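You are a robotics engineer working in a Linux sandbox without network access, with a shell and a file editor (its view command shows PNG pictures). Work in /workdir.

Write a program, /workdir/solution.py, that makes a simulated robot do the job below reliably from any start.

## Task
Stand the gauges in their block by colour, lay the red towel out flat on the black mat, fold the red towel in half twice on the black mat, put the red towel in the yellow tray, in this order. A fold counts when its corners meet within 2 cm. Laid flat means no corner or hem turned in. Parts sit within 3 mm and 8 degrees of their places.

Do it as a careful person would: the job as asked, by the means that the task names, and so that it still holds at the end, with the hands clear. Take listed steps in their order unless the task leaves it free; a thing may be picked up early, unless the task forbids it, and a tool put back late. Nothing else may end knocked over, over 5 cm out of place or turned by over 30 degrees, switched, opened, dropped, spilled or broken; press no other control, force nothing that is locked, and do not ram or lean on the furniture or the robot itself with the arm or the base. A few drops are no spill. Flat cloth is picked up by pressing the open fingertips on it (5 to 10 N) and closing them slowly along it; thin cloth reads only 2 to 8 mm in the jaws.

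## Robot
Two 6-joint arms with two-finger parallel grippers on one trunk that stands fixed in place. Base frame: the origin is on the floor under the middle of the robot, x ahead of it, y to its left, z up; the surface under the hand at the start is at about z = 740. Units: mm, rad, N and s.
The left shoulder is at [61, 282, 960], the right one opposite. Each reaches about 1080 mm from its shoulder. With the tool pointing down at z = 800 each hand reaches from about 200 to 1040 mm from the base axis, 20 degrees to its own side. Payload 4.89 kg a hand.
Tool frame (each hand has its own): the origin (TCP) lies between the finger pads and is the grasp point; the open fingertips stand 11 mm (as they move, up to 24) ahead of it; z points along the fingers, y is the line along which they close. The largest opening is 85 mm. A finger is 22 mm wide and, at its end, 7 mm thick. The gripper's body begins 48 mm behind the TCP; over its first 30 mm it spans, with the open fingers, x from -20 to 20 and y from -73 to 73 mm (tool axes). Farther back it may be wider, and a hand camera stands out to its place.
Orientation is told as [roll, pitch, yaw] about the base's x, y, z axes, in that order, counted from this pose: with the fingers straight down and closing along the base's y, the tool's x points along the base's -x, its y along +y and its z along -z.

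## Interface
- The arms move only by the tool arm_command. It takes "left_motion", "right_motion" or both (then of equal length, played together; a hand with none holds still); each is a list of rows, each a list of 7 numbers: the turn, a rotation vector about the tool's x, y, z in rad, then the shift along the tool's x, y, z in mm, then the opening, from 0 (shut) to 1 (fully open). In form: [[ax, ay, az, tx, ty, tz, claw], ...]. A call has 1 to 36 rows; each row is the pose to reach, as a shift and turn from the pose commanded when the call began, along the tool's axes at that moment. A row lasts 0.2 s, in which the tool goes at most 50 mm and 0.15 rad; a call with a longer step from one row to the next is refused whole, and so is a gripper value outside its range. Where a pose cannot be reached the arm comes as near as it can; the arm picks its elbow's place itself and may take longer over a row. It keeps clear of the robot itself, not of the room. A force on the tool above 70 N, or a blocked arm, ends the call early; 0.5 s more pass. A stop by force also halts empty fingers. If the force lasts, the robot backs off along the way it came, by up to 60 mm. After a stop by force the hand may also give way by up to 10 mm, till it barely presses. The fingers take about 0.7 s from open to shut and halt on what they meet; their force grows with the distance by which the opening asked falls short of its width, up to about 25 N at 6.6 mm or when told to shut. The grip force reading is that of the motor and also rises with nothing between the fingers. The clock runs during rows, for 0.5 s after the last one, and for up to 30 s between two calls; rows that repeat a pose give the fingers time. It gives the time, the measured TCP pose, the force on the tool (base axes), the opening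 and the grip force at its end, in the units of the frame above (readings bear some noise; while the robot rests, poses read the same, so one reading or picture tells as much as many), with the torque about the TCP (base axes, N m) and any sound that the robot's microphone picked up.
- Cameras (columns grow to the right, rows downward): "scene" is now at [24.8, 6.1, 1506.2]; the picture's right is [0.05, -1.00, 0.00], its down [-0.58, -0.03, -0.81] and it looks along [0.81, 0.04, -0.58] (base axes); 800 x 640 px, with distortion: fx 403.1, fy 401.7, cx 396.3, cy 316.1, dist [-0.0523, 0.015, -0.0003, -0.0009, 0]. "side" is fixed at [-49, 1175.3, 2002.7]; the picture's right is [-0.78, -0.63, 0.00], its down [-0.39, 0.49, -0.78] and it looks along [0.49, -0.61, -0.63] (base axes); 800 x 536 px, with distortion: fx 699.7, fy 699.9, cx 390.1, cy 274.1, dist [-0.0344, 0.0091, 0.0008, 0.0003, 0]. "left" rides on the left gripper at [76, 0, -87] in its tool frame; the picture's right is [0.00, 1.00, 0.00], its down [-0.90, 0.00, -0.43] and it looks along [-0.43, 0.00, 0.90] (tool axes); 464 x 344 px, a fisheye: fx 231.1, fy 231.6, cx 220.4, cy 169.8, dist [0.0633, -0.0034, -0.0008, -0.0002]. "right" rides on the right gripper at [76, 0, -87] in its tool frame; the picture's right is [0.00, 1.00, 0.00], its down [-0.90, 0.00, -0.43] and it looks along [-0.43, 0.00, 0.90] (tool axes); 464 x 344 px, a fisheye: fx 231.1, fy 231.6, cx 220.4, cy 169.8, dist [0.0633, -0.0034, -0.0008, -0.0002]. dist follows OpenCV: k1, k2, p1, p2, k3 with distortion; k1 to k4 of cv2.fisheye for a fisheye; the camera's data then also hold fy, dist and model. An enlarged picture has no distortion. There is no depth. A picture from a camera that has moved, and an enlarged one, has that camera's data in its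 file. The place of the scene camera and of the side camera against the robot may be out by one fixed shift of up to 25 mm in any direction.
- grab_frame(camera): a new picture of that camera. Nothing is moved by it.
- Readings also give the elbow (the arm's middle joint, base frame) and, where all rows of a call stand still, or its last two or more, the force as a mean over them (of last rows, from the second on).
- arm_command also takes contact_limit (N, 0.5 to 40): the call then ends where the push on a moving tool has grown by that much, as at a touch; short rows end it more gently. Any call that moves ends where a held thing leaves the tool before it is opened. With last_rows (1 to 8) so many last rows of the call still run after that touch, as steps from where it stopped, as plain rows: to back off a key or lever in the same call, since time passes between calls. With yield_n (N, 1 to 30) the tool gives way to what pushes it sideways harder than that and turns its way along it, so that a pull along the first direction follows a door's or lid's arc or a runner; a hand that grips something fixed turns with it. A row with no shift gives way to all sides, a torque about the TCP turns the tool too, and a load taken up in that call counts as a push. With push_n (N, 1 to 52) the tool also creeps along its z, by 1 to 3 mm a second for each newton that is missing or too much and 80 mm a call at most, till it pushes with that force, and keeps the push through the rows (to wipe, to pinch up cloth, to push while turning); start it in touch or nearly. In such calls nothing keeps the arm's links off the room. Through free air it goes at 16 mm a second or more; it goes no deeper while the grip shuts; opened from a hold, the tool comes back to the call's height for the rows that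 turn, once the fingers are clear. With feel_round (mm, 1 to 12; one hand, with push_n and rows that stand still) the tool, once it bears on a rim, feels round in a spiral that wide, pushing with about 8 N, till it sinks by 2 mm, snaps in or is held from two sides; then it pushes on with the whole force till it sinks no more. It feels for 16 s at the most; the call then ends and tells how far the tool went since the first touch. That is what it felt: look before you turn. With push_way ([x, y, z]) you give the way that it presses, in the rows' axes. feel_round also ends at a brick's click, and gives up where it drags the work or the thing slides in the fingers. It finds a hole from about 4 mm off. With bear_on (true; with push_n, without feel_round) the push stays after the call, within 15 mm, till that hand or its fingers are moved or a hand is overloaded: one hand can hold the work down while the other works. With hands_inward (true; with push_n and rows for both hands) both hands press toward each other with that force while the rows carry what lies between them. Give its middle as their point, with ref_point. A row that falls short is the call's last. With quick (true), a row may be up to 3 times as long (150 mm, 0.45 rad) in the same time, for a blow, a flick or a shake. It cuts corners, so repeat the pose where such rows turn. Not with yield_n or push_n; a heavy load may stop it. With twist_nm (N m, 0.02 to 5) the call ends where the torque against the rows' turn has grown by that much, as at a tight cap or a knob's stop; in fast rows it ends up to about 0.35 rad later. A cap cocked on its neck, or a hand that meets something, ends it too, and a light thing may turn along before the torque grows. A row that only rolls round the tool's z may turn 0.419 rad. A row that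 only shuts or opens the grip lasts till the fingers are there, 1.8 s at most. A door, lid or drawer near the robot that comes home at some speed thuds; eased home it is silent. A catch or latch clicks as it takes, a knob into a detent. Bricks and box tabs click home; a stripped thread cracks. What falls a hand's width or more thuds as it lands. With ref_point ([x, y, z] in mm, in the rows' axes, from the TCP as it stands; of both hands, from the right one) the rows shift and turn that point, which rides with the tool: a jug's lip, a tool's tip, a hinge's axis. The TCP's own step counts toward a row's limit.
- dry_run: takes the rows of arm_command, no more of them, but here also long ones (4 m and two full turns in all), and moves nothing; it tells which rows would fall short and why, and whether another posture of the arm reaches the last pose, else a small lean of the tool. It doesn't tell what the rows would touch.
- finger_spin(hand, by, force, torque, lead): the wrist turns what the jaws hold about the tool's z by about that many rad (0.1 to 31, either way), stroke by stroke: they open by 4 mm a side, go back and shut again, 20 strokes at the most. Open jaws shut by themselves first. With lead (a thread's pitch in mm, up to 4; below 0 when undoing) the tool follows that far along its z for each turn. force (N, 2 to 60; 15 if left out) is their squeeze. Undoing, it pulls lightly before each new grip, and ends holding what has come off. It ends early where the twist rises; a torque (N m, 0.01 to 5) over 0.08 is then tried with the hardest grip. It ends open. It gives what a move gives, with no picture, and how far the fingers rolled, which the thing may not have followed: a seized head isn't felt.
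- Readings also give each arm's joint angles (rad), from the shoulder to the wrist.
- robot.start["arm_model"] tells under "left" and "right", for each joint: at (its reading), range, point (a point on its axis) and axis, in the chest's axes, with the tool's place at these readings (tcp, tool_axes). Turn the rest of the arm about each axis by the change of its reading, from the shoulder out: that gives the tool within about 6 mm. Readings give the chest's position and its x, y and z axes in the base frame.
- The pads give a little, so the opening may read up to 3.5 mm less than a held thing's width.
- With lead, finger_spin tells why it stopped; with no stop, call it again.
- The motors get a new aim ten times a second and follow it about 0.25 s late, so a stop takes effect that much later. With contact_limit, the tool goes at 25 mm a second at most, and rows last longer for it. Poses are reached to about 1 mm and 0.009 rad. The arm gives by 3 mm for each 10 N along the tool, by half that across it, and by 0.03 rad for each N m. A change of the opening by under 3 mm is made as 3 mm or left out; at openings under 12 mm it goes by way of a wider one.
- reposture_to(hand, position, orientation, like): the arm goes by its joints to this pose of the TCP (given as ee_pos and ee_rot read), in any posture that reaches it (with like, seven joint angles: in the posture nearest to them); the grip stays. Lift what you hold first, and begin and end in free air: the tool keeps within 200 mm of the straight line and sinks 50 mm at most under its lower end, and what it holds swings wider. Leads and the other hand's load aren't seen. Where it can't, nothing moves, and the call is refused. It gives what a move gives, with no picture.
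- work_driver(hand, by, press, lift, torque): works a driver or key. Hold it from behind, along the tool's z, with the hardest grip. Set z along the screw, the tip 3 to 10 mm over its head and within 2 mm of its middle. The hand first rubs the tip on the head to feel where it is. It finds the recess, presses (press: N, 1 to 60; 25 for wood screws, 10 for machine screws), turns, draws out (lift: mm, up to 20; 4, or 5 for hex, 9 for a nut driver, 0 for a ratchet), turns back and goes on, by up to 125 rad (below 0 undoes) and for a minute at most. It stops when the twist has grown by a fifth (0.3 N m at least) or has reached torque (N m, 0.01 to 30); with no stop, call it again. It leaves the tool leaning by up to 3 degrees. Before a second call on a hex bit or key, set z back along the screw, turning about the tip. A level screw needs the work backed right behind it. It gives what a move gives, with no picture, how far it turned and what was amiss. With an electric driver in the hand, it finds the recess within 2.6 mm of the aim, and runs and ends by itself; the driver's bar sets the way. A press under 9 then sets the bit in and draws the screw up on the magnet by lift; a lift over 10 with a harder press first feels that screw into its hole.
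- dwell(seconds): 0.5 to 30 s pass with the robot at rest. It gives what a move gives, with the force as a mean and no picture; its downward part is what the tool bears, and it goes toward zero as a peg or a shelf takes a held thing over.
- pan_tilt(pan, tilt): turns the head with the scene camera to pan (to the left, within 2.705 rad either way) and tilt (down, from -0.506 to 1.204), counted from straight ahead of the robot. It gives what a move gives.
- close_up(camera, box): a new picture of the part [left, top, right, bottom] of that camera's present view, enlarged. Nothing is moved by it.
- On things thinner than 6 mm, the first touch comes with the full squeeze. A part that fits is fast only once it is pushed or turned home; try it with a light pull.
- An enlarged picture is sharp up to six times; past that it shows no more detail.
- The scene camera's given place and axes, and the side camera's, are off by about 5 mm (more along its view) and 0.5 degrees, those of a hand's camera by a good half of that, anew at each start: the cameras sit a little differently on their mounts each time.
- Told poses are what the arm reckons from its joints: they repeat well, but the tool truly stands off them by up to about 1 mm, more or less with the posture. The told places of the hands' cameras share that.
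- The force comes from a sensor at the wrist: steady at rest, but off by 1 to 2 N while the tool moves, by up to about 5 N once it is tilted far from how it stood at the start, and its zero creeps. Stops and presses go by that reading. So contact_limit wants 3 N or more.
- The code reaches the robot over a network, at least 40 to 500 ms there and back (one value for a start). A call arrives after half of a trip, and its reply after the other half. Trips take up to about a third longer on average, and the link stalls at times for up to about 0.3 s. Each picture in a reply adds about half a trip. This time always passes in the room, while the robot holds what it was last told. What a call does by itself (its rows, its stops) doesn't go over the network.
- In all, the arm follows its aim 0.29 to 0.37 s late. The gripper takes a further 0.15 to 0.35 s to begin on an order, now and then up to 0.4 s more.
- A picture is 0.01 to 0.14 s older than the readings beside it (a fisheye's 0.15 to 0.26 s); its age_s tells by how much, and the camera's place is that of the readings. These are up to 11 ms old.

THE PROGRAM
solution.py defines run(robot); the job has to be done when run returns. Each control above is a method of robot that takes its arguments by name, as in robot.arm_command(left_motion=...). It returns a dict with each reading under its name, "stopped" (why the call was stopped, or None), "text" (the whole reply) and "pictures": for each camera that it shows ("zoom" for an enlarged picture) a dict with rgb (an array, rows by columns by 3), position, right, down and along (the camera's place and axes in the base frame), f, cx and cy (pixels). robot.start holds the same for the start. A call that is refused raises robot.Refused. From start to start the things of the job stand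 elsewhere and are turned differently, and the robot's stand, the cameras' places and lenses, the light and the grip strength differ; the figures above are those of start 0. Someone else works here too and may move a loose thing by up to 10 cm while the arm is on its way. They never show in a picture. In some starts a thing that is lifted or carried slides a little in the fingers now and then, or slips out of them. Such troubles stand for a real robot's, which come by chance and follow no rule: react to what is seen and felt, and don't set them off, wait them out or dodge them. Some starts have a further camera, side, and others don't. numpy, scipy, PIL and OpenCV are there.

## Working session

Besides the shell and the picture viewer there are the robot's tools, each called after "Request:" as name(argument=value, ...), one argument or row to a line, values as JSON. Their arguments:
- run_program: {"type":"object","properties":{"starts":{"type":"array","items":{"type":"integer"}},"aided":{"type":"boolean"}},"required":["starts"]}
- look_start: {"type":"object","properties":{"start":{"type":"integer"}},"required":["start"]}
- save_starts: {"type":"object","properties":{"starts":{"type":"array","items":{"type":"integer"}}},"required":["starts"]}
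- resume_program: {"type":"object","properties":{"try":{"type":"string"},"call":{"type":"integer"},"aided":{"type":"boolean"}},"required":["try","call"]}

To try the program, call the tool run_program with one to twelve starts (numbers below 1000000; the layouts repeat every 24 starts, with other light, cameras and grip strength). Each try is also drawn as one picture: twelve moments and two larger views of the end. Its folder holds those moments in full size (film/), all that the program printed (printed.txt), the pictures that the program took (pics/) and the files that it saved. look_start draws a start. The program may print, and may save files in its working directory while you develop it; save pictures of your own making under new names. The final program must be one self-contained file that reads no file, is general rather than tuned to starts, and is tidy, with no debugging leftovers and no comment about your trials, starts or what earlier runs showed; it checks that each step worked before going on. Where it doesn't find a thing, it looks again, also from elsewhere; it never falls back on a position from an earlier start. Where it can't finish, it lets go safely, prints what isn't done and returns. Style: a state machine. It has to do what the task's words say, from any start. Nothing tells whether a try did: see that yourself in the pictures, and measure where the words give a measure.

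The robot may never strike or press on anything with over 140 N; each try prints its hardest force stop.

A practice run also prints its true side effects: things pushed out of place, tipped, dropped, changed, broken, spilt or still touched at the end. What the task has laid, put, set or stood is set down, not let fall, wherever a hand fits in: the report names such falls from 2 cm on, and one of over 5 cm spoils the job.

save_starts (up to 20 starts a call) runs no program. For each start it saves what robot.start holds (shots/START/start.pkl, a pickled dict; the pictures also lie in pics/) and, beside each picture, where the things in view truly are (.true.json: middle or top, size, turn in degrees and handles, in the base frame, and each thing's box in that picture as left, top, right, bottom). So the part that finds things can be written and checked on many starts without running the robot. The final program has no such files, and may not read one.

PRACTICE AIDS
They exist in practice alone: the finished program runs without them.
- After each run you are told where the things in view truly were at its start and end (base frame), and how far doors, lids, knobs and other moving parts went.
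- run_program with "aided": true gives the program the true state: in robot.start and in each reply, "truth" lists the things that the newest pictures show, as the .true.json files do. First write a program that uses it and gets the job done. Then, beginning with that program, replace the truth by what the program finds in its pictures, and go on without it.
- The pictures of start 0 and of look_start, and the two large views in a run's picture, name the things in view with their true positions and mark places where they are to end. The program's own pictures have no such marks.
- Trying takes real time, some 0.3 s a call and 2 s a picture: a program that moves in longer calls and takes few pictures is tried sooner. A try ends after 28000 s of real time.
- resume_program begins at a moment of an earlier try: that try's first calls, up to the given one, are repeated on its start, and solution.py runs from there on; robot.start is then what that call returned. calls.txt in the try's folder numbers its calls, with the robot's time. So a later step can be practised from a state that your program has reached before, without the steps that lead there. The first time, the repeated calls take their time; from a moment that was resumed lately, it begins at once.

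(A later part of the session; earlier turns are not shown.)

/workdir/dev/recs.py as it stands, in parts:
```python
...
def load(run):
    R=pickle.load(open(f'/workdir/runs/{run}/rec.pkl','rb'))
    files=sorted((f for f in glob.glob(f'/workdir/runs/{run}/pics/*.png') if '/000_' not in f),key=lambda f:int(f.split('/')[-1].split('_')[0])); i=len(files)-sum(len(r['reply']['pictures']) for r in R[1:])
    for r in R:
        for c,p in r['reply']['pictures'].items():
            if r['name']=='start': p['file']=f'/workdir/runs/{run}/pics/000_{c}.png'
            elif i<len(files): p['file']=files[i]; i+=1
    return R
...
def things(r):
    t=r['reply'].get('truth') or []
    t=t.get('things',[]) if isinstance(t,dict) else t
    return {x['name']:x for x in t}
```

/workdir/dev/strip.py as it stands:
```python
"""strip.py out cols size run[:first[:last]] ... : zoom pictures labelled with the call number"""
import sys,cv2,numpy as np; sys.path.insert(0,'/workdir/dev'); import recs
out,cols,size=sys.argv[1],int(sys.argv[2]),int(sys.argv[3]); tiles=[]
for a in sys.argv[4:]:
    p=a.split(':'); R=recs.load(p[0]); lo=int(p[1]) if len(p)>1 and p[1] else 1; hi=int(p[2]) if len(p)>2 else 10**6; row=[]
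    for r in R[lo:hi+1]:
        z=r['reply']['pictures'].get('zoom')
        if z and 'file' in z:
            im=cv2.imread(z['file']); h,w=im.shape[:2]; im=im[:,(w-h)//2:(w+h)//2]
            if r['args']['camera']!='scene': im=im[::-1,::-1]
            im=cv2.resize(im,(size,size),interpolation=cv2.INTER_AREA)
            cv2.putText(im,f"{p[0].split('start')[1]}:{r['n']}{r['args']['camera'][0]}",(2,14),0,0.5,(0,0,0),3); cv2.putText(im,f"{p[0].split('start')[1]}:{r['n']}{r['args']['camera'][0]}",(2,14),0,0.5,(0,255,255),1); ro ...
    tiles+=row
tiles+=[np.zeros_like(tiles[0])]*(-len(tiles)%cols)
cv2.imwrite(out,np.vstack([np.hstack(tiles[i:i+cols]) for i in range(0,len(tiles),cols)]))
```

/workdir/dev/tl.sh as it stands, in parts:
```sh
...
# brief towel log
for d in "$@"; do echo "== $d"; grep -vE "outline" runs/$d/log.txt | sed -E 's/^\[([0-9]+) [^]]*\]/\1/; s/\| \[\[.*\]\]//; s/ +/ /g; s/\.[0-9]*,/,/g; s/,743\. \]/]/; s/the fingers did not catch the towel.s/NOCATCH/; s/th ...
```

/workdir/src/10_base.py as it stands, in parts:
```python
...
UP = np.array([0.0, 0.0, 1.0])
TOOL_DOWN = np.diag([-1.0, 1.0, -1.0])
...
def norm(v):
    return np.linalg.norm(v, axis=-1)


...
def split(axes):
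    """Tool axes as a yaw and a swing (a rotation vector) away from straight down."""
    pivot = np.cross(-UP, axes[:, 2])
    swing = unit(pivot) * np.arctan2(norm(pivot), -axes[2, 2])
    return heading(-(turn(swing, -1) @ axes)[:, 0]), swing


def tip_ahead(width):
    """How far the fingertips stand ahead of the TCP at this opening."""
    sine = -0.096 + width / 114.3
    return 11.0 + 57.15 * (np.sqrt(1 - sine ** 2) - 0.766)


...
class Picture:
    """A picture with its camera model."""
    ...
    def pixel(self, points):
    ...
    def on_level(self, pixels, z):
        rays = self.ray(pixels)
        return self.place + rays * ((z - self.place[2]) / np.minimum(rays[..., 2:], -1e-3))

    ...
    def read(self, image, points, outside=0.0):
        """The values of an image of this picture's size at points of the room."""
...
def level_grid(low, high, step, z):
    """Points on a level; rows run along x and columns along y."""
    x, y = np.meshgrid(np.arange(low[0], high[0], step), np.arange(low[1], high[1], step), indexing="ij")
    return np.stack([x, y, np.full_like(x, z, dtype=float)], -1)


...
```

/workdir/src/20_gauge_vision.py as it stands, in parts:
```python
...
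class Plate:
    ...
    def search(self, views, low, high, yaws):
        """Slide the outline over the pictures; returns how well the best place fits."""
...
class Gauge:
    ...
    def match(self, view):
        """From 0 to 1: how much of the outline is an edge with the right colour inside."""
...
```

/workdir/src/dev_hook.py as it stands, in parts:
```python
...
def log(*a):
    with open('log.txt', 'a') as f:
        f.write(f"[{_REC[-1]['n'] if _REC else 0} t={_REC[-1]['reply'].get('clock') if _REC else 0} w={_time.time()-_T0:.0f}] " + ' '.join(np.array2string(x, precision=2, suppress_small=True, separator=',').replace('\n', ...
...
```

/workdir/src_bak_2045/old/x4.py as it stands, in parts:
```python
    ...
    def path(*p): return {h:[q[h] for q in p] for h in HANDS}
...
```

```bash
cd /workdir && python3 dev/brief.py 036; for s in 48 51 56; do echo == $s; grep -E "quad|STATE (smo|open|turn|fold_once)" runs/036_start$s/log.txt | sed -E 's/ t=\S+ w=[0-9]+//; s/\.0//g; s/ //g; s/rough.*//; s/\.,/,/g' | cut -c1-150 | paste -sd' ' | sed -E 's/\[[0-9]+\]STATE/->/g; s/ \[/\n[/g' | head -16; done
```

```text
48 [2435s] T418 SW1.0/302 a91 56:L=0.98 BR[3,2,7,3] BR[3,6,12,3] ROLL[4,4,11,3] 83:S=1.00 89:S=1.00 95:S=1.01 H6[146,146] 107:ONCE=5 c2.8 w2.0 116:LAID=15 121:TWICE=15 126:TWICE=15 sc3.20 134:AT RIM=25 136:IN TRA=25 141:STOWED=25 CYCLE DONE T334 T331 T338 SW6.2/294 a52 a48 a50 a52 206:L=0.53
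49 [1909s] T381 T392 SW2.9/296 a72 a63 a71 74:L=0.83 HEM 78:!miss HEM a79 a82 102:L=0.84 108:S=0.96 114:S=0.96 120:S=1.01 H9[141,143] 132:ONCE=7 c2.5 w2.5 141:LAID=13 146:TWICE=13 151:TWICE=13 sc3.50 159:AT RIM=25 161:IN TRA=24 166:STOWED=25 CYCLE DONE
50 [2414s] T352 T420 SW1.4/308 a91 68:L=0.98 BR[7,7,8,2] BR[6,6,11,1] 87:S=1.00 93:S=1.00 99:S=1.00 H6[143,139] 113:ONCE=7 c2.6 w2.0 122:LAID=14 127:TWICE=14 132:TWICE=14 sc4.30 140:AT RIM=38 142:IN TRA=31 147:STOWED=30 CYCLE DONE T335 T401 SW5.5/272 a64 a54 a68 212:L=0.93 218:S=0.96 224:S=0.99 BR[2,14,2,1] 236:S=1.01 H17[143,133]
51 [2203s] T403 SW2.6/264 a73 a64 a80 62:L=0.97 BR[4,1,9,5] HEM a89 84:L=0.99 BR[2,5,4,1] BR[1,3,2,5] HEM a79 a70 a84 119:L=0.94 125:S=0.99 BR[1,5,5,0] 138:S=1.01 HEM a84 152:L=0.96 158:S=1.00 BR[0,4,16,1] ROLL[1,5,17,2] 180:S=1.00 186:S=1.00 H11[142,136] 199:ONCE=11 c2.5 w2.1 208:LAID=12 213:TWICE=12 218:TWICE=12 sc3.20 226:AT RIM=25 228:IN TRA=22 233:STOWED=21 CYCLE DONE
52 [1990s] T328 T397 SW4.7/243 a66 a60 a73 74:L=0.94 80:S=1.00 BR[5,2,11,0] 93:S=1.01 H35[141,159] HEM a91 119:L=0.97 125:S=1.00 BR[3,4,5,0] HEM a90 146:L=0.93 152:S=1.00 BR[4,4,7,0] BR[5,4,6,0] H38[142,160] HEM 181:!miss HEM a59 a57 a57 208:L=0.52
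53 [1938s] T366 T411 SW1.8/294 a86 68:L=0.94 74:S=0.99 BR[4,5,5,1] BR[5,4,20,0] ROLL[4,4,19,0] 100:S=1.00 106:S=1.00 112:S=1.01 118:S=1.01 H17[144,136] 130:ONCE=19 c2.3 w2.0 139:LAID=14 144:TWICE=15 149:TWICE=15 sc3.20 157:AT RIM=28 159:IN TRA=29 164:STOWED=29 CYCLE DONE T322 182:!miss
54 [1973s] T403 SW1.4/287 a88 56:L=0.93 62:S=0.98 BR[2,4,17,1] ROLL[3,4,20,2] HEM 80:!miss BR[5,4,22,6] HEM a88 108:L=0.94 114:S=0.99 BR[2,6,2,15] ROLL[2,3,2,17] 134:S=1.00 140:S=1.01 146:S=1.01 152:S=1.01 HEM 157:!has slipped from the fingers HEM 169:!miss HEM a78 a69 a76 196:L=0.85 202:S=1.00 208:S=1.00 BR[19,3,3,1] ROLL[20,3,4,1] BR[29,3,4,2]
55 [2596s] T310 T423 SW6.1/289 a65 a61 a75 73:L=0.87 HEM 77:!miss HEM a89 98:L=0.96 104:S=1.00 BR[2,17,0,21] 117:S=0.99 123:S=1.01 ROLL[1,17,1,0] HEM 132:!miss BR[3,21,4,21] ROLL[3,23,4,20] T411 SW7.7/260 a86 185:L=0.94 191:S=1.01 BR[1,2,4,2] H20[144,140] 211:ONCE=21 c2.3 w2.1 220:LAID=33 225:TWICE=36 230:TWICE=36 sc3.10 238:AT RIM=33 240:IN TRA=37 245:STOWED=37 CYCLE DONE
56 [1739s] T405 SW0.9/308 a86 56:L=0.97 62:S=1.00 H15[141,138] 74:ONCE=25 c2.3 w2.0 83:LAID=32 88:TWICE=29 T309 T391 SW1.4/294 a91 130:L=1.00 BR[8,0,1,1] 142:S=0.99 148:S=0.99 154:S=1.02 160:S=0.99 166:S=1.02
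57 [2308s] T347 T334 T360 SW3.9/270 a75 a70 a63 a76 88:L=0.76 HEM 92:!miss HEM a67 a61 a69 119:L=0.68 HEM a95 133:L=0.98 BR[4,9,6,7] BR[6,4,5,10] 153:S=1.01 H12[142,140] 165:ONCE=17 c2.5 w2.0 174:LAID=11 179:TWICE=11 184:TWICE=11 sc3.50 192:AT RIM=13 194:IN TRA=21 199:STOWED=21 CYCLE DONE
58 [2336s] 29:!miss T365 T392 a40 69:L=0.46 T411 SW1.6/300 a82 100:L=0.89 106:S=0.95 112:S=0.99 BR[3,6,19,2] BR[5,4,34,2] HEM 129:!miss HEM a82 150:L=0.93 HEM a94 166:L=1.01 BR[4,5,2,11] H6[147,143] 185:ONCE=6 c2.7 w2.1 194:LAID=30 199:TWICE=29 204:TWICE=29 sc2.30 212:AT RIM=27 214:IN TRA=30 219:STOWED=29 CYCLE DONE
59 [1800s] T340 T346 T409 SW1.8/296 a88 79:L=0.90 85:S=0.92 91:S=0.99 BR[1,7,3,17] ROLL[1,7,3,17] 111:S=1.00 117:S=1.01 123:S=1.01 HEM 127:!miss BR[2,3,5,17] HEM a85 156:L=0.91 162:S=1.00 BR[18,2,2,1] ROLL[18,2,2,1] HEM 177:!miss 190:S=1.00 196:S=1.01 202:S=1.00 208:S=1.01
== 48
[26]quad[[777,-262],[664,-227],[586,-385],[772,-486]]len[224,118,177,212.]gap[0,1,25,55.]bulge29.59 ->open_towel
[56]quad[[953,193],[627,190],[627,-133],[949,-134]]len[327,325,323,322.]gap[3,2,7,3.]bulge8.66 ->turn_out_corners
[64]quad[[921,163],[593,163],[599,-166],[918,-159]]len[322,328,329,319.]gap[3,6,12,3.]bulge7.72 ->turn_out_corners
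[70]quad[[921,163],[592,162],[600,-166],[918,-159]]len[323,329,329,319.]gap[4,4,11,3.]bulge8.20 ->turn_out_corners
[77]quad[[921,163],[594,162],[592,-166],[918,-160]]len[323,327,328,326.]gap[4,3,11,3.]bulge8.71 ->smooth_towel
[83]quad[[947,161],[619,172],[606,-163],[932,-162]]len[323,328,335,325.]gap[2,2,12,1.]bulge9.89 ->smooth_towel
[89]quad[[964,160],[634,175],[623,-159],[951,-162]]len[322,330,334,328.]gap[2,2,8,1.]bulge61 ->smooth_towel
[95]quad[[995,158],[665,178],[649,-155],[979,-163]]len[322,331,333,330.]gap[1,3,7,1.]bulge7.16 ->fold_once
[145]quad[[1084,-314],[926,-306],[923,-484],[1092,-469]]len[156,159,178,170.]gap[0,2,10,2.]bulge7.70 ->open_towel
[206]quad[[783,211],[632,194],[625,-141],[821,-137]]len[350,152,335,196.]gap[10,2,1,33.]bulge21.99 ->open_towel
== 51
[26]quad[[810,-162],[628,-145],[648,-351],[803,-349]]len[186,183,207,155.]gap[32,63,29,24.]bulge62.68 ->open_towel
[62]quad[[957,283],[637,281],[636,-43],[957,-45]]len[329,320,324,321.]gap[4,1,9,5.]bulge13.82 ->turn_out_corners
[70]quad[[916,251],[592,224],[612,-86],[928,-80]]len[332,326,310,315.]gap[4,7,3,8.]bulge11.82 ->open_towel
[84]quad[[1016,290],[683,279],[702,-46],[1023,-31]]len[321,334,326,322.]gap[2,5,4,1.]bulge7.89 ->turn_out_corners
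[91]quad[[983,270],[656,233],[691,-93],[1012,-59]]len[330,329,328,323.]gap[1,3,2,5.]bulge9.23 ->turn_out_corners
[99]quad[[985,268],[657,233],[693,-92],[1019,-65]]len[334,330,326,327.]gap[1,3,0,2.]bulge7.87 ->open_towel
[119]quad[[950,270],[634,294],[610,-25],[912,-61]]len[334,316,319,303.]gap[1,4,15,4.]bulge16.32 ->smooth_towel
[125]quad[[967,269],[644,283],[637,-44],[961,-59]]len[328,323,327,324.]gap[1,5,5,0.]bulge4.27 ->turn_out_corners
[132]quad[[950,249],[628,258],[607,-73],[935,-81]]len[330,322,332,328.]gap[0,3,6,1.]bulge3.50 ->smooth_towel
[138]quad[[992,247],[662,245],[667,-86],[993,-81]]len[328,329,331,326.]gap[1,3,4,1.]bulge4.71 ->open_towel
[152]quad[[953,282],[634,290],[631,-38],[938,-50]]len[332,319,328,307.]gap[0,5,16,2.]bulge15.87 ->smooth_towel
[158]quad[[980,278],[649,296],[633,-33],[956,-51]]len[330,331,330,323.]gap[0,4,16,1.]bulge11.58 ->turn_out_corners
[165]quad[[946,249],[619,266],[602,-64],[923,-80]]len[330,328,330,321.]gap[1,5,17,2.]bulge14.52 ->turn_out_corners
[172]quad[[946,248],[618,265],[603,-62],[922,-81]]len[330,328,328,320.]gap[0,6,21,3.]bulge15.10 ->smooth_towel
[180]quad[[960,247],[629,270],[614,-61],[938,-80]]len[328,332,331,324.]gap[1,5,11,1.]bulge8.37 ->smooth_towel
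[186]quad[[999,245],[669,258],[668,-71],[993,-80]]len[324,330,329,325.]gap[1,6,3,0.]bulge6.11 ->fold_once
== 56
[26]quad[[811,-254],[681,-229],[602,-447],[777,-435]]len[184,132,232,176.]gap[47,5,70,4.]bulge38.53 ->open_towel
[56]quad[[946,201],[623,193],[625,-123],[949,-130]]len[331,323,316,324.]gap[2,7,11,5.]bulge8.12 ->smooth_towel
[62]quad[[998,196],[671,217],[644,-110],[967,-133]]len[330,328,328,324.]gap[1,3,1,1.]bulge2.58 ->fold_once
[88]quad[[800,53],[613,25],[653,-145],[813,-121]]len[175,190,175,162.]gap[19,11,1,7.]bulge15.55 ->open_towel
[130]quad[[965,178],[633,192],[623,-136],[946,-147]]len[326,333,328,323.]gap[8,0,1,1.]bulge84 ->turn_out_corners
[136]quad[[971,181],[637,193],[624,-133],[945,-148]]len[330,333,327,322.]gap[1,1,2,1.]bulge3.34 ->smooth_towel
[142]quad[[993,176],[662,199],[638,-128],[965,-148]]len[325,332,329,328.]gap[2,1,2,1.]bulge14.12 ->smooth_towel
[148]quad[[1017,173],[686,204],[654,-124],[979,-151]]len[326,332,329,327.]gap[1,1,3,1.]bulge13.38 ->smooth_towel
[154]quad[[994,174],[664,207],[629,-120],[955,-154]]len[330,332,329,328.]gap[1,0,1,2.]bulge3.44 ->smooth_towel
[160]quad[[1031,167],[703,210],[658,-117],[982,-156]]len[327,331,330,327.]gap[2,1,2,3.]bulge12.84 ->smooth_towel
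[166]quad[[1000,169],[671,214],[625,-112],[950,-157]]len[330,331,329,328.]gap[0,0,1,2.]bulge3.24 ->open_towel
```

```bash
cd /workdir && cat dev/recs.py | head -30; python3 - <<'E'
import sys,re,pickle,glob
import numpy as np
exec(open('src/10_base.py').read())
for d in sorted(glob.glob('runs/036_start*')):
    R=pickle.load(open(d+'/rec.pkl','rb')); L=open(d+'/log.txt').read().split('\n')
    lastq=None
    for i,l in enumerate(L):
        if ' quad ' in l: lastq=np.array(eval(re.search(r'quad (\[\[.*?\]\])',l)[1]))
        if 'turn out True' in l:
            n=int(re.match(r'\[(\d+)',l)[1]); hands=re.findall('left|right',l)
            nq=next((np.array(eval(re.search(r'quad (\[\[.*?\]\])',m)[1])) for m in L[i:] if ' quad ' in m),None)
            if nq is None: continue
            out=[]
            for h in hands:
                zs=[]
                for r in R[n+1:n+6]:
                    p=r['reply']
                    if h+'_ee_pos' not in p: continue
                    a=Rotation.from_euler('xyz',p[h+'_ee_rot']).as_matrix()@TOOL_DOWN
                    t=np.array(p[h+'_ee_pos'])+a[:,2]*tip_ahead(0)-UP*11*abs(a[2,0])
                    if t[2]<755: zs.append(f"{t[2]-742:.1f}/{p[h+'_wrist_force'][2]:.1f}"); xy=t[:2]; ln=np.arccos(-a[2,2])
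                out.append(f"{h[0]} {xy.round()} lean{ln:.2f} {' '.join(zs)}")
            print(d[-2:],n,'moved',round(norm(nq.mean(0)-lastq.mean(0))),' | '.join(out))
E
```

```text
import pickle,glob,sys,cv2,numpy as np
def load(run):
    R=pickle.load(open(f'/workdir/runs/{run}/rec.pkl','rb'))
    files=sorted((f for f in glob.glob(f'/workdir/runs/{run}/pics/*.png') if '/000_' not in f),key=lambda f:int(f.split('/')[-1].split('_')[0])); i=len(files)-sum(len(r['reply']['pictures']) for r in R[1:])
    for r in R:
        for c,p in r['reply']['pictures'].items():
            if r['name']=='start': p['file']=f'/workdir/runs/{run}/pics/000_{c}.png'
            elif i<len(files): p['file']=files[i]; i+=1
    return R
def pic(r,Picture,c=None):
    p=dict(r['reply']['pictures'][c] if c else next(iter(r['reply']['pictures'].values())))
    p['rgb']=cv2.imread(p['file'])[...,::-1].copy() if p.get('rgb') is None else cv2.imdecode(p['rgb'],1)
    return Picture(p)
def things(r):
    t=r['reply'].get('truth') or []
    t=t.get('things',[]) if isinstance(t,dict) else t
    return {x['name']:x for x in t}
48 56 moved 42 r [ 629. -130.] lean0.00 5.0/0.7 4.6/-0.7 1.1/4.7
48 64 moved 0 l [594. 161.] lean0.00 4.5/-0.3 4.6/-0.5 -0.8/4.8
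50 68 moved 44 l [952. 194.] lean0.04 5.1/-0.1 4.8/0.0 0.5/5.2 | r [ 626. -128.] lean0.00 5.0/0.1 4.9/-0.4 1.1/5.1
50 75 moved 1 l [594. 159.] lean0.00 5.3/0.2 5.8/0.1 -0.5/5.4
50 224 moved 2 l [680. 224.] lean0.00 3.4/-0.1 4.0/-0.3 1.5/5.9
51 62 moved 54 r [638. -42.] lean0.00 4.0/-0.5 4.9/-1.4 1.5/4.8
51 84 moved 41 l [684. 277.] lean0.00 4.5/-0.1 4.4/0.0 0.2/4.7 | r [704. -44.] lean0.00 3.2/-0.3 3.6/-0.8 1.6/4.0
51 91 moved 3 r [1010.  -57.] lean0.44 1.4/-0.1 1.4/1.3 1.2/4.7
51 125 moved 33 l [646. 281.] lean0.00 3.8/0.1 4.0/0.0 -0.1/4.8 | r [640. -41.] lean0.00 4.2/-0.4 4.8/-0.6 0.8/4.7
51 158 moved 44 l [652. 294.] lean0.01 3.7/-0.4 3.9/0.6 0.1/4.9 | r [637. -30.] lean0.01 2.8/0.1 3.0/-0.3 1.4/4.4
52 80 moved 47 l [987. 154.] lean0.20 3.1/0.6 3.2/-0.1 -1.2/3.8 | r [ 666. -182.] lean0.00 4.0/0.2 4.5/-0.1 1.5/6.2
52 125 moved 37 l [645. 117.] lean0.00 2.7/0.4 3.6/0.6 -1.0/5.2 | r [ 678. -204.] lean0.00 1.6/0.2 2.0/0.3 1.5/4.9
52 152 moved 2 l [973. 160.] lean0.15 4.1/0.0 3.8/0.2 -0.1/5.0 | r [ 664. -184.] lean0.00 5.5/0.5 5.0/0.3 1.1/5.0
52 159 moved 0 l [650. 138.] lean0.00 5.0/-0.1 5.1/0.4 0.5/4.9
53 74 moved 21 l [651. 122.] lean0.00 4.0/0.0 4.8/-0.4 -1.0/4.6 | r [ 659. -200.] lean0.00 4.1/-0.1 4.3/-0.6 2.0/5.1
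53 81 moved 0 l [966. 109.] lean0.16 4.8/0.8 4.8/-0.3 -0.1/6.0
54 62 moved 45 l [650. 184.] lean0.00 2.1/0.4 2.6/-0.1 -0.3/4.8 | r [ 656. -140.] lean0.00 3.3/-0.2 3.6/-0.7 2.0/4.4
54 87 moved 1 l [940. 152.] lean0.04 4.9/0.3 4.6/0.2 0.9/4.9 | r [ 950. -171.] lean0.04 4.8/-0.2 4.5/-0.7 1.8/4.6
54 114 moved 0 l [651. 159.] lean0.01 1.8/0.3 1.4/0.6 1.0/4.4 | r [1005. -135.] lean0.28 5.1/-0.7 5.4/-1.0 0.3/4.6
54 208 moved 2 l [1030.  173.] lean0.36 3.0/0.8 3.6/0.5 -0.2/4.8
54 219 moved 0 r [ 684. -123.] lean0.00 3.1/-0.4 2.9/-0.4 1.5/3.9
55 104 moved 18 l [691. 180.] lean0.00 3.9/0.2 4.5/-0.4 1.2/5.8 | r [1007. -152.] lean0.28 3.4/-0.7 3.1/-0.1 0.9/3.3
55 139 moved 0 r [ 678. -124.] lean0.00 4.5/-0.2 4.6/-0.2 1.9/3.7
55 191 moved 1 r [ 663. -138.] lean0.01 4.9/0.3 5.2/-0.4 1.9/4.4
56 130 moved 3 l [965. 178.] lean0.08 5.8/0.1 5.2/-0.4 0.9/4.6
57 133 moved 38 l [699. 178.] lean0.01 4.2/1.0 4.6/0.6 1.2/5.0 | r [ 699. -146.] lean0.00 4.3/0.0 4.4/0.0 -0.1/4.7
57 140 moved 0 l [995. 205.] lean0.20 5.1/0.3 4.9/-0.4 0.8/3.7 | r [ 993. -119.] lean0.28 2.0/0.7 2.7/-0.4 -0.1/5.5
58 112 moved 36 l [649. 208.] lean0.00 3.4/-0.2 3.0/0.7 -0.4/5.7 | r [ 630. -118.] lean0.00 5.1/1.6 4.7/1.0 2.0/4.2
58 119 moved 0 l [949. 159.] lean0.08 4.2/0.6 4.3/0.3 1.0/5.4
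58 166 moved 0 l [700. 185.] lean0.00 4.9/0.7 5.1/0.6 1.2/5.3 | r [1037. -138.] lean0.44 3.9/1.5 4.5/1.0 1.2/4.0
59 91 moved 1 l [652. 293.] lean0.00 3.8/-0.6 4.4/-0.6 1.0/4.3 | r [969. -39.] lean0.28 3.6/-0.1 3.7/0.4 -0.0/4.1
59 134 moved 1 r [681. -29.] lean0.00 4.5/0.0 4.8/-0.4 1.6/6.4
59 162 moved 0 l [1003.  297.] lean0.16 4.6/-0.6 4.8/-1.1 0.1/3.3
```

```bash
cd /workdir && python3 - <<'E'
import sys,re,pickle,glob
import numpy as np
for s,n in ((48,56),(51,62),(52,80),(52,152),(55,191)):
    R=pickle.load(open(f'runs/036_start{s}/rec.pkl','rb'))
    for r in R[n:n+7]:
        p=r['reply']
        t=[x for x in (p.get('truth') or []) if x['name']=='red towel']
        print(s,r['n'],r['name'],len(r['args'].get('right_motion',[])),p.get('right_grip_width'),np.round(p.get('right_ee_pos',0)),np.round(p.get('right_wrist_force',0),1),np.array(t[0]['own_corners']).astype(int).tolist() if t else '')
E
dev/z.sh 036_start48 2>/dev/null | head -3; cat dev/z.sh dev/dog.py
```

```text
48 56 close_up 0 None 0 0 [[946, -134, 743], [946, 191, 747], [627, 189, 741], [626, -125, 741]]
48 57 arm_command 0 84.8 [ 489. -589. 1020.] [0.2 1.6 0.1] [[946, -134, 743], [946, 191, 747], [627, 189, 741], [626, -125, 741]]
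48 58 arm_command 19 0.0 [666. -93. 771.] [0.3 0.1 0.7] [[946, -134, 743], [946, 191, 747], [627, 189, 741], [626, -125, 741]]
48 59 arm_command 10 0.0 [ 629. -130.  771.] [ 0.8  1.7 -0.7] [[914, -159, 743], [916, 162, 745], [596, 163, 738], [594, -153, 740]]
48 60 arm_command 8 0.0 [ 629. -130.  767.] [1.5 0.4 4.7] [[914, -159, 743], [916, 162, 745], [596, 162, 738], [594, -153, 740]]
48 61 arm_command 4 29.6 [ 629. -130.  844.] [0.3 0.7 0.5] [[914, -160, 743], [915, 161, 745], [596, 162, 738], [595, -154, 739]]
48 62 arm_command 13 29.6 [ 490. -590. 1021.] [0.5 1.4 0.5] [[914, -160, 743], [915, 161, 745], [596, 162, 738], [595, -154, 739]]
51 62 close_up 0 None 0 0 [[635, 278, 743], [948, 278, 751], [951, -43, 743], [632, -28, 759]]
51 63 arm_command 0 85.1 [ 489. -591. 1022.] [-0.1 -0.3 -0.5] [[635, 278, 743], [948, 278, 751], [951, -43, 743], [632, -28, 759]]
51 64 arm_command 21 0.0 [674.  -5. 770.] [-0.2  0.3 -0.5] [[635, 278, 743], [948, 278, 751], [951, -43, 743], [632, -28, 760]]
51 65 arm_command 10 0.0 [638. -42. 771.] [-0.2  0.2 -1.4] [[626, 263, 741], [934, 265, 751], [935, -57, 743], [607, -59, 757]]
51 66 arm_command 8 0.0 [638. -42. 768.] [-1.4 -0.1  4.8] [[626, 263, 741], [934, 265, 751], [935, -57, 743], [607, -60, 750]]
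51 67 arm_command 4 30.4 [638. -42. 846.] [-0.4  0.8 -1. ] [[595, 233, 739], [915, 254, 751], [928, -68, 743], [617, -77, 827]]
51 68 arm_command 15 30.4 [ 489. -589. 1020.] [ 0.5  0.7 -0.5] [[592, 219, 728], [906, 245, 751], [917, -77, 743], [607, -77, 757]]
52 80 close_up 0 None 0 0 [[998, -169, 743], [681, -163, 769], [661, 143, 743], [985, 156, 743]]
52 81 arm_command 18 0.0 [ 702. -143.  770.] [-0.1  0.5  0.2] [[998, -169, 743], [681, -163, 769], [661, 143, 743], [985, 156, 743]]
52 82 arm_command 10 0.0 [ 666. -182.  771.] [ 0.4  1.1 -0.1] [[979, -186, 743], [653, -203, 748], [649, 126, 743], [967, 139, 743]]
52 83 arm_command 8 0.0 [ 666. -182.  768.] [-1.5  0.   6.2] [[979, -187, 743], [651, -203, 743], [649, 125, 743], [966, 138, 743]]
52 84 arm_command 4 30.0 [ 666. -182.  846.] [-0.1  0.5 -0.6] [[973, -199, 743], [649, -224, 746], [624, 96, 742], [946, 125, 743]]
52 85 arm_command 12 30.0 [ 490. -590. 1017.] [-0.3  0.8 -0.2] [[973, -199, 743], [649, -224, 750], [624, 96, 742], [946, 125, 743]]
52 86 arm_command 0 30.0 [ 490. -590. 1018.] [-0.2  0.5 -0.4] [[973, -199, 743], [649, -224, 750], [624, 96, 742], [946, 125, 743]]
52 152 close_up 0 None 0 0 [[994, -163, 743], [671, -185, 743], [649, 137, 744], [972, 161, 743]]
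52 153 arm_command 18 0.0 [ 699. -146.  772.] [0.2 0.7 0.5] [[994, -163, 743], [671, -185, 743], [649, 137, 744], [972, 161, 743]]
52 154 arm_command 10 0.0 [ 663. -184.  771.] [0.4 0.7 0.3] [[994, -163, 743], [670, -186, 743], [649, 137, 744], [972, 161, 743]]
52 155 arm_command 8 0.0 [ 664. -184.  767.] [-0.1  0.2  5. ] [[994, -163, 743], [670, -186, 742], [649, 137, 744], [972, 161, 742]]
52 156 arm_command 4 30.5 [ 664. -184.  845.] [-0.3  0.6  0.2] [[994, -163, 743], [669, -186, 743], [649, 137, 744], [972, 161, 743]]
52 157 arm_command 12 30.5 [ 488. -589. 1018.] [-0.2  1.   0.3] [[994, -163, 743], [669, -186, 743], [649, 137, 744], [972, 161, 743]]
52 158 arm_command 0 30.5 [ 488. -590. 1018.] [0.5 0.7 0.1] [[994, -163, 743], [669, -186, 743], [649, 137, 744], [972, 161, 743]]
55 191 close_up 0 None 0 0 [[989, 183, 743], [988, -138, 749], [664, -134, 747], [667, 182, 761]]
55 192 arm_command 0 30.4 [ 490. -590. 1022.] [ 0.5 -1.2  0. ] [[989, 183, 743], [988, -138, 749], [664, -134, 747], [667, 182, 761]]
55 193 arm_command 19 0.0 [ 700. -102.  771.] [ 0.4 -0.1  0.3] [[989, 183, 743], [988, -138, 749], [664, -134, 748], [667, 182, 761]]
55 194 arm_command 10 0.0 [ 662. -138.  771.] [ 0.5  0.4 -0.4] [[989, 183, 743], [988, -138, 749], [664, -135, 745], [667, 182, 761]]
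55 195 arm_command 8 0.0 [ 663. -138.  768.] [-0.6 -1.7  4.4] [[989, 183, 743], [988, -138, 749], [664, -135, 742], [667, 182, 761]]
55 196 arm_command 4 30.4 [ 663. -138.  846.] [ 0.3 -0.9 -1.1] [[989, 183, 743], [988, -138, 749], [664, -134, 747], [667, 182, 761]]
55 197 arm_command 13 30.4 [ 490. -589. 1018.] [ 0.5 -0.5 -0.1] [[989, 183, 743], [988, -138, 749], [664, -134, 747], [667, 182, 761]]
[15] block [920.56,370.17,768.12] -2.81 seat [-0.89,-2.47,-1.5 , 0.15, 0.11, 0.29] 0.05
[21] mat [856., 30.,742.] [848., 30.,742.] {'name': 'black mat', 'top': [850.0, 30.0, 742.0], 'size': [440.0, 440.0], 'yaw': -90.0} edge 599.50
[23] tray [1000.84,-386.01] [253.05,276.26] -0.66 True [999.0, -385.0, 744.0]
#!/bin/bash
cd /workdir; sed -e 's/array//g' -e 's/np.float64(\([-0-9]*\)[.0-9]*)/\1/g' -e 's/  */ /g' -e 's/ t=[0-9.None]* w=[0-9]*//' runs/$1/log.txt | grep -v outline | cut -c1-200 | tail -n +${2:-1}; python3 dev/strip.py dev/v.png ${3:-4} ${4:-340} $1; date
"""dog.py run:call ... : crops round each corner in the outline pictures"""
import sys,glob,re,numpy as np,cv2,pickle; sys.path[:0]=['/workdir','/workdir/dev']
import recs, solution as S
tiles=[]
for a in sys.argv[1:]:
    name,k,*ns=a.split(':'); R=recs.load(name); L=open(f'/workdir/runs/{name}/log.txt').read()
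    m=re.search(r'seat (\[.*?\])',L); seat=np.array(eval(m.group(1)))/[1,1,1,57,57,57] if m else np.zeros(6)
    for n in map(int,ns):
        z=dict(R[n]['reply']['pictures']['zoom']); z['rgb']=cv2.imread(z['file'])[:,:,::-1]; v=S.Picture(z).mount(seat)
        C=np.array(recs.things(R[n])['red towel']['own_corners']); c=C[int(k)]
        g=S.level_grid(c[:2]-55,c[:2]+55,0.5,743); im=np.clip(v.read(v.rgb,g)[::-1,::-1,::-1]*1.4,0,255).astype(np.uint8).copy()
        cv2.circle(im,(110,110),2,(0,255,0),1); cv2.putText(im,f'{name[-2:]}:{n} c{k} z{c[2]:.0f}',(2,14),0,0.5,(0,255,255),1); tiles.append(im)
tiles+=[np.zeros_like(tiles[0])]*(-len(tiles)%7)
cv2.imwrite('/workdir/dev/v.png',np.vstack([np.hstack(tiles[i:i+7]) for i in range(0,len(tiles),7)]))
```

```bash
cd /workdir && for s in 58 55 56; do grep -E "halves|once E|clamped|laid|twice" runs/036_start$s/log.txt | sed -E 's/ t=\S+ w=[0-9]+//; s/\.0//g; s/array//g; s/  */ /g; s/, /,/g' | awk -F'|' '{print substr($1,1,22), $2}' | head -5; done; python3 dev/seq.py 036 58 55 56 53 57 | cut -c1-900
```

```text
[179] halves ERR1=6 [1  [[696,193,744],[694,187,744],[696,-137,748],[699,-135,746]] 0.47
[185] once ERR1=6 [[74  [[581,193,738],[581,187,739],[583,-137,739],[584,-135,735]] 0.49
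[189] clamped [570.9,2  [[581,193,738],[581,187,740],[583,-137,740],[584,-135,737]] 0.5
[194] laid ERR2=30 2.7  [[636,33,749],[629,4,743],[641,26,743],[639,24,744]] 0.24
[199] twice ERR2=29 [[  [[635,30,750],[629,2,743],[641,23,743],[639,22,744]] 0.26
[205] halves ERR1=20 [  [[699,197,743],[695,-130,743],[692,-123,755],[692,188,760]] 0.48
[211] once ERR1=21 [[7  [[587,197,737],[589,-127,728],[583,-126,737],[580,187,754]] 0.5
[215] clamped [571.3,2  [[586,197,738],[588,-127,728],[583,-126,737],[580,188,754]] 0.5
[220] laid ERR2=33 2.7  [[642,33,750],[644,22,749],[646,21,743],[630,4,760]] 0.24
[225] twice ERR2=36 [[  [[642,30,751],[644,20,750],[646,19,743],[632,-2,765]] 0.25
[68] halves ERR1=15 [1  [[695,-136,743],[693,194,743],[692,189,744],[691,-130,756]] 0.46
[74] once ERR1=25 [[74  [[586,-136,730],[586,193,728],[586,190,731],[580,-128,753]] 0.49
[78] clamped [569.4,22  [[584,-135,732],[585,193,728],[585,190,731],[580,-128,753]] 0.49
[83] laid ERR2=32 2.30  [[640,22,744],[624,24,743],[620,-3,743],[641,20,743]] 0.25
[88] twice ERR2=29 [[8  [[640,21,744],[624,24,743],[622,-1,741],[641,19,743]] 0.28
58 106smo:0FR34^0,1FL19^0,3NR33^0 112smo:3NR31^0 119BRlr:3NR58^0 125BRl:3NR58^0 136fin:1FL10^0,3NR55^0 150lay:0FL10^0,1NL52^0,3FR17^0 166lay: 173BRlr:
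55 98lay:1FR20^0,2NR22^15,3NL55^18 104smo:1FR20^0,2NR8^8,3NL28^16 111BRlr:2NR1^8,3NL15^21 117smo:2NR2^8,3NL34^22 123smo:2NR1^8,3NL25^23 128ROl:2NR1^8,3NL40^23 139fin:1FR20^0,3NL27^23 147BRr:1FR20^0,3NL27^23 154ROr:1FR29^1,2NR10^1,3NL25^23 185lay:1FR8^6,2NR30^2,3NL8^17 191smo:1FR1^6,3NL8^18 199BRr:1FR1^6,3NL8^18
56 56lay:2NL9^1,3NR26^13 62smo:3NR1^16 130lay:0NL1^7,3FL15^14 136BRl:3FL2^13 142smo:3FL4^11 148smo:3FL4^11 154smo:3FL2^11 160smo:2FR9^0,3FL0^10 166smo:3FL1^10
53 68lay:0NL11^0,1NR29^0,3FL9^0 74smo: 81BRlr:1NR15^0 87BRl:1NR15^0 94ROr:1NR26^0 100smo:1NR14^4 106smo:1NR8^11 112smo:1NR10^10 118smo:1NR10^11
57 133lay:0FL10^0,1NL13^0,3FR15^0 140BRlr: 147BRlr: 153smo:
```

```bash
cd /workdir && cat > dev/pk.py <<'E'
"""pk.py run:call ... : the packet seen from above with true corners"""
import sys,glob,re,numpy as np,cv2,pickle; sys.path[:0]=['/workdir','/workdir/dev']
import recs, solution as S
tiles=[]
for a in sys.argv[1:]:
    name,*ns=a.split(':'); R=recs.load(name)
    for n in map(int,ns):
        z=dict(R[n]['reply']['pictures']['zoom']); z['rgb']=cv2.imread(z['file'])[:,:,::-1]; v=S.Picture(z)
        C=np.array(recs.things(R[n])['red towel']['own_corners']); c=C.mean(0)
        g=S.level_grid(c[:2]-(45,195),c[:2]+(195,45),0.65,745); im=np.clip(v.read(v.rgb,g)[::-1,::-1,::-1]*1.4,0,255).astype(np.uint8).copy()
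        for k,p in enumerate(C):
            q=(v.on_level(v.pixel(p),745)-g[-1,-1])/-0.65; cv2.circle(im,(int(q[1]),int(q[0])),2,(0,255,0),1); cv2.putText(im,str(k),(int(q[1])-12,int(q[0])+4),0,0.35,(0,255,0),1)
        cv2.putText(im,f'{name[-2:]}:{n} e{S.norm(C[:,None]-C).max():.0f}',(2,14),0,0.5,(0,255,255),1); tiles.append(im)
tiles+=[np.zeros_like(tiles[0])]*(-len(tiles)%4)
cv2.imwrite('/workdir/dev/v.png',np.vstack([np.hstack(tiles[i:i+4]) for i in range(0,len(tiles),4)]))
E
python3 dev/pk.py 036_start56:88 036_start58:199 036_start55:225 036_start48:121 036_start49:146 036_start50:127 036_start51:213 036_start57:179
```

```text
(no output)
```

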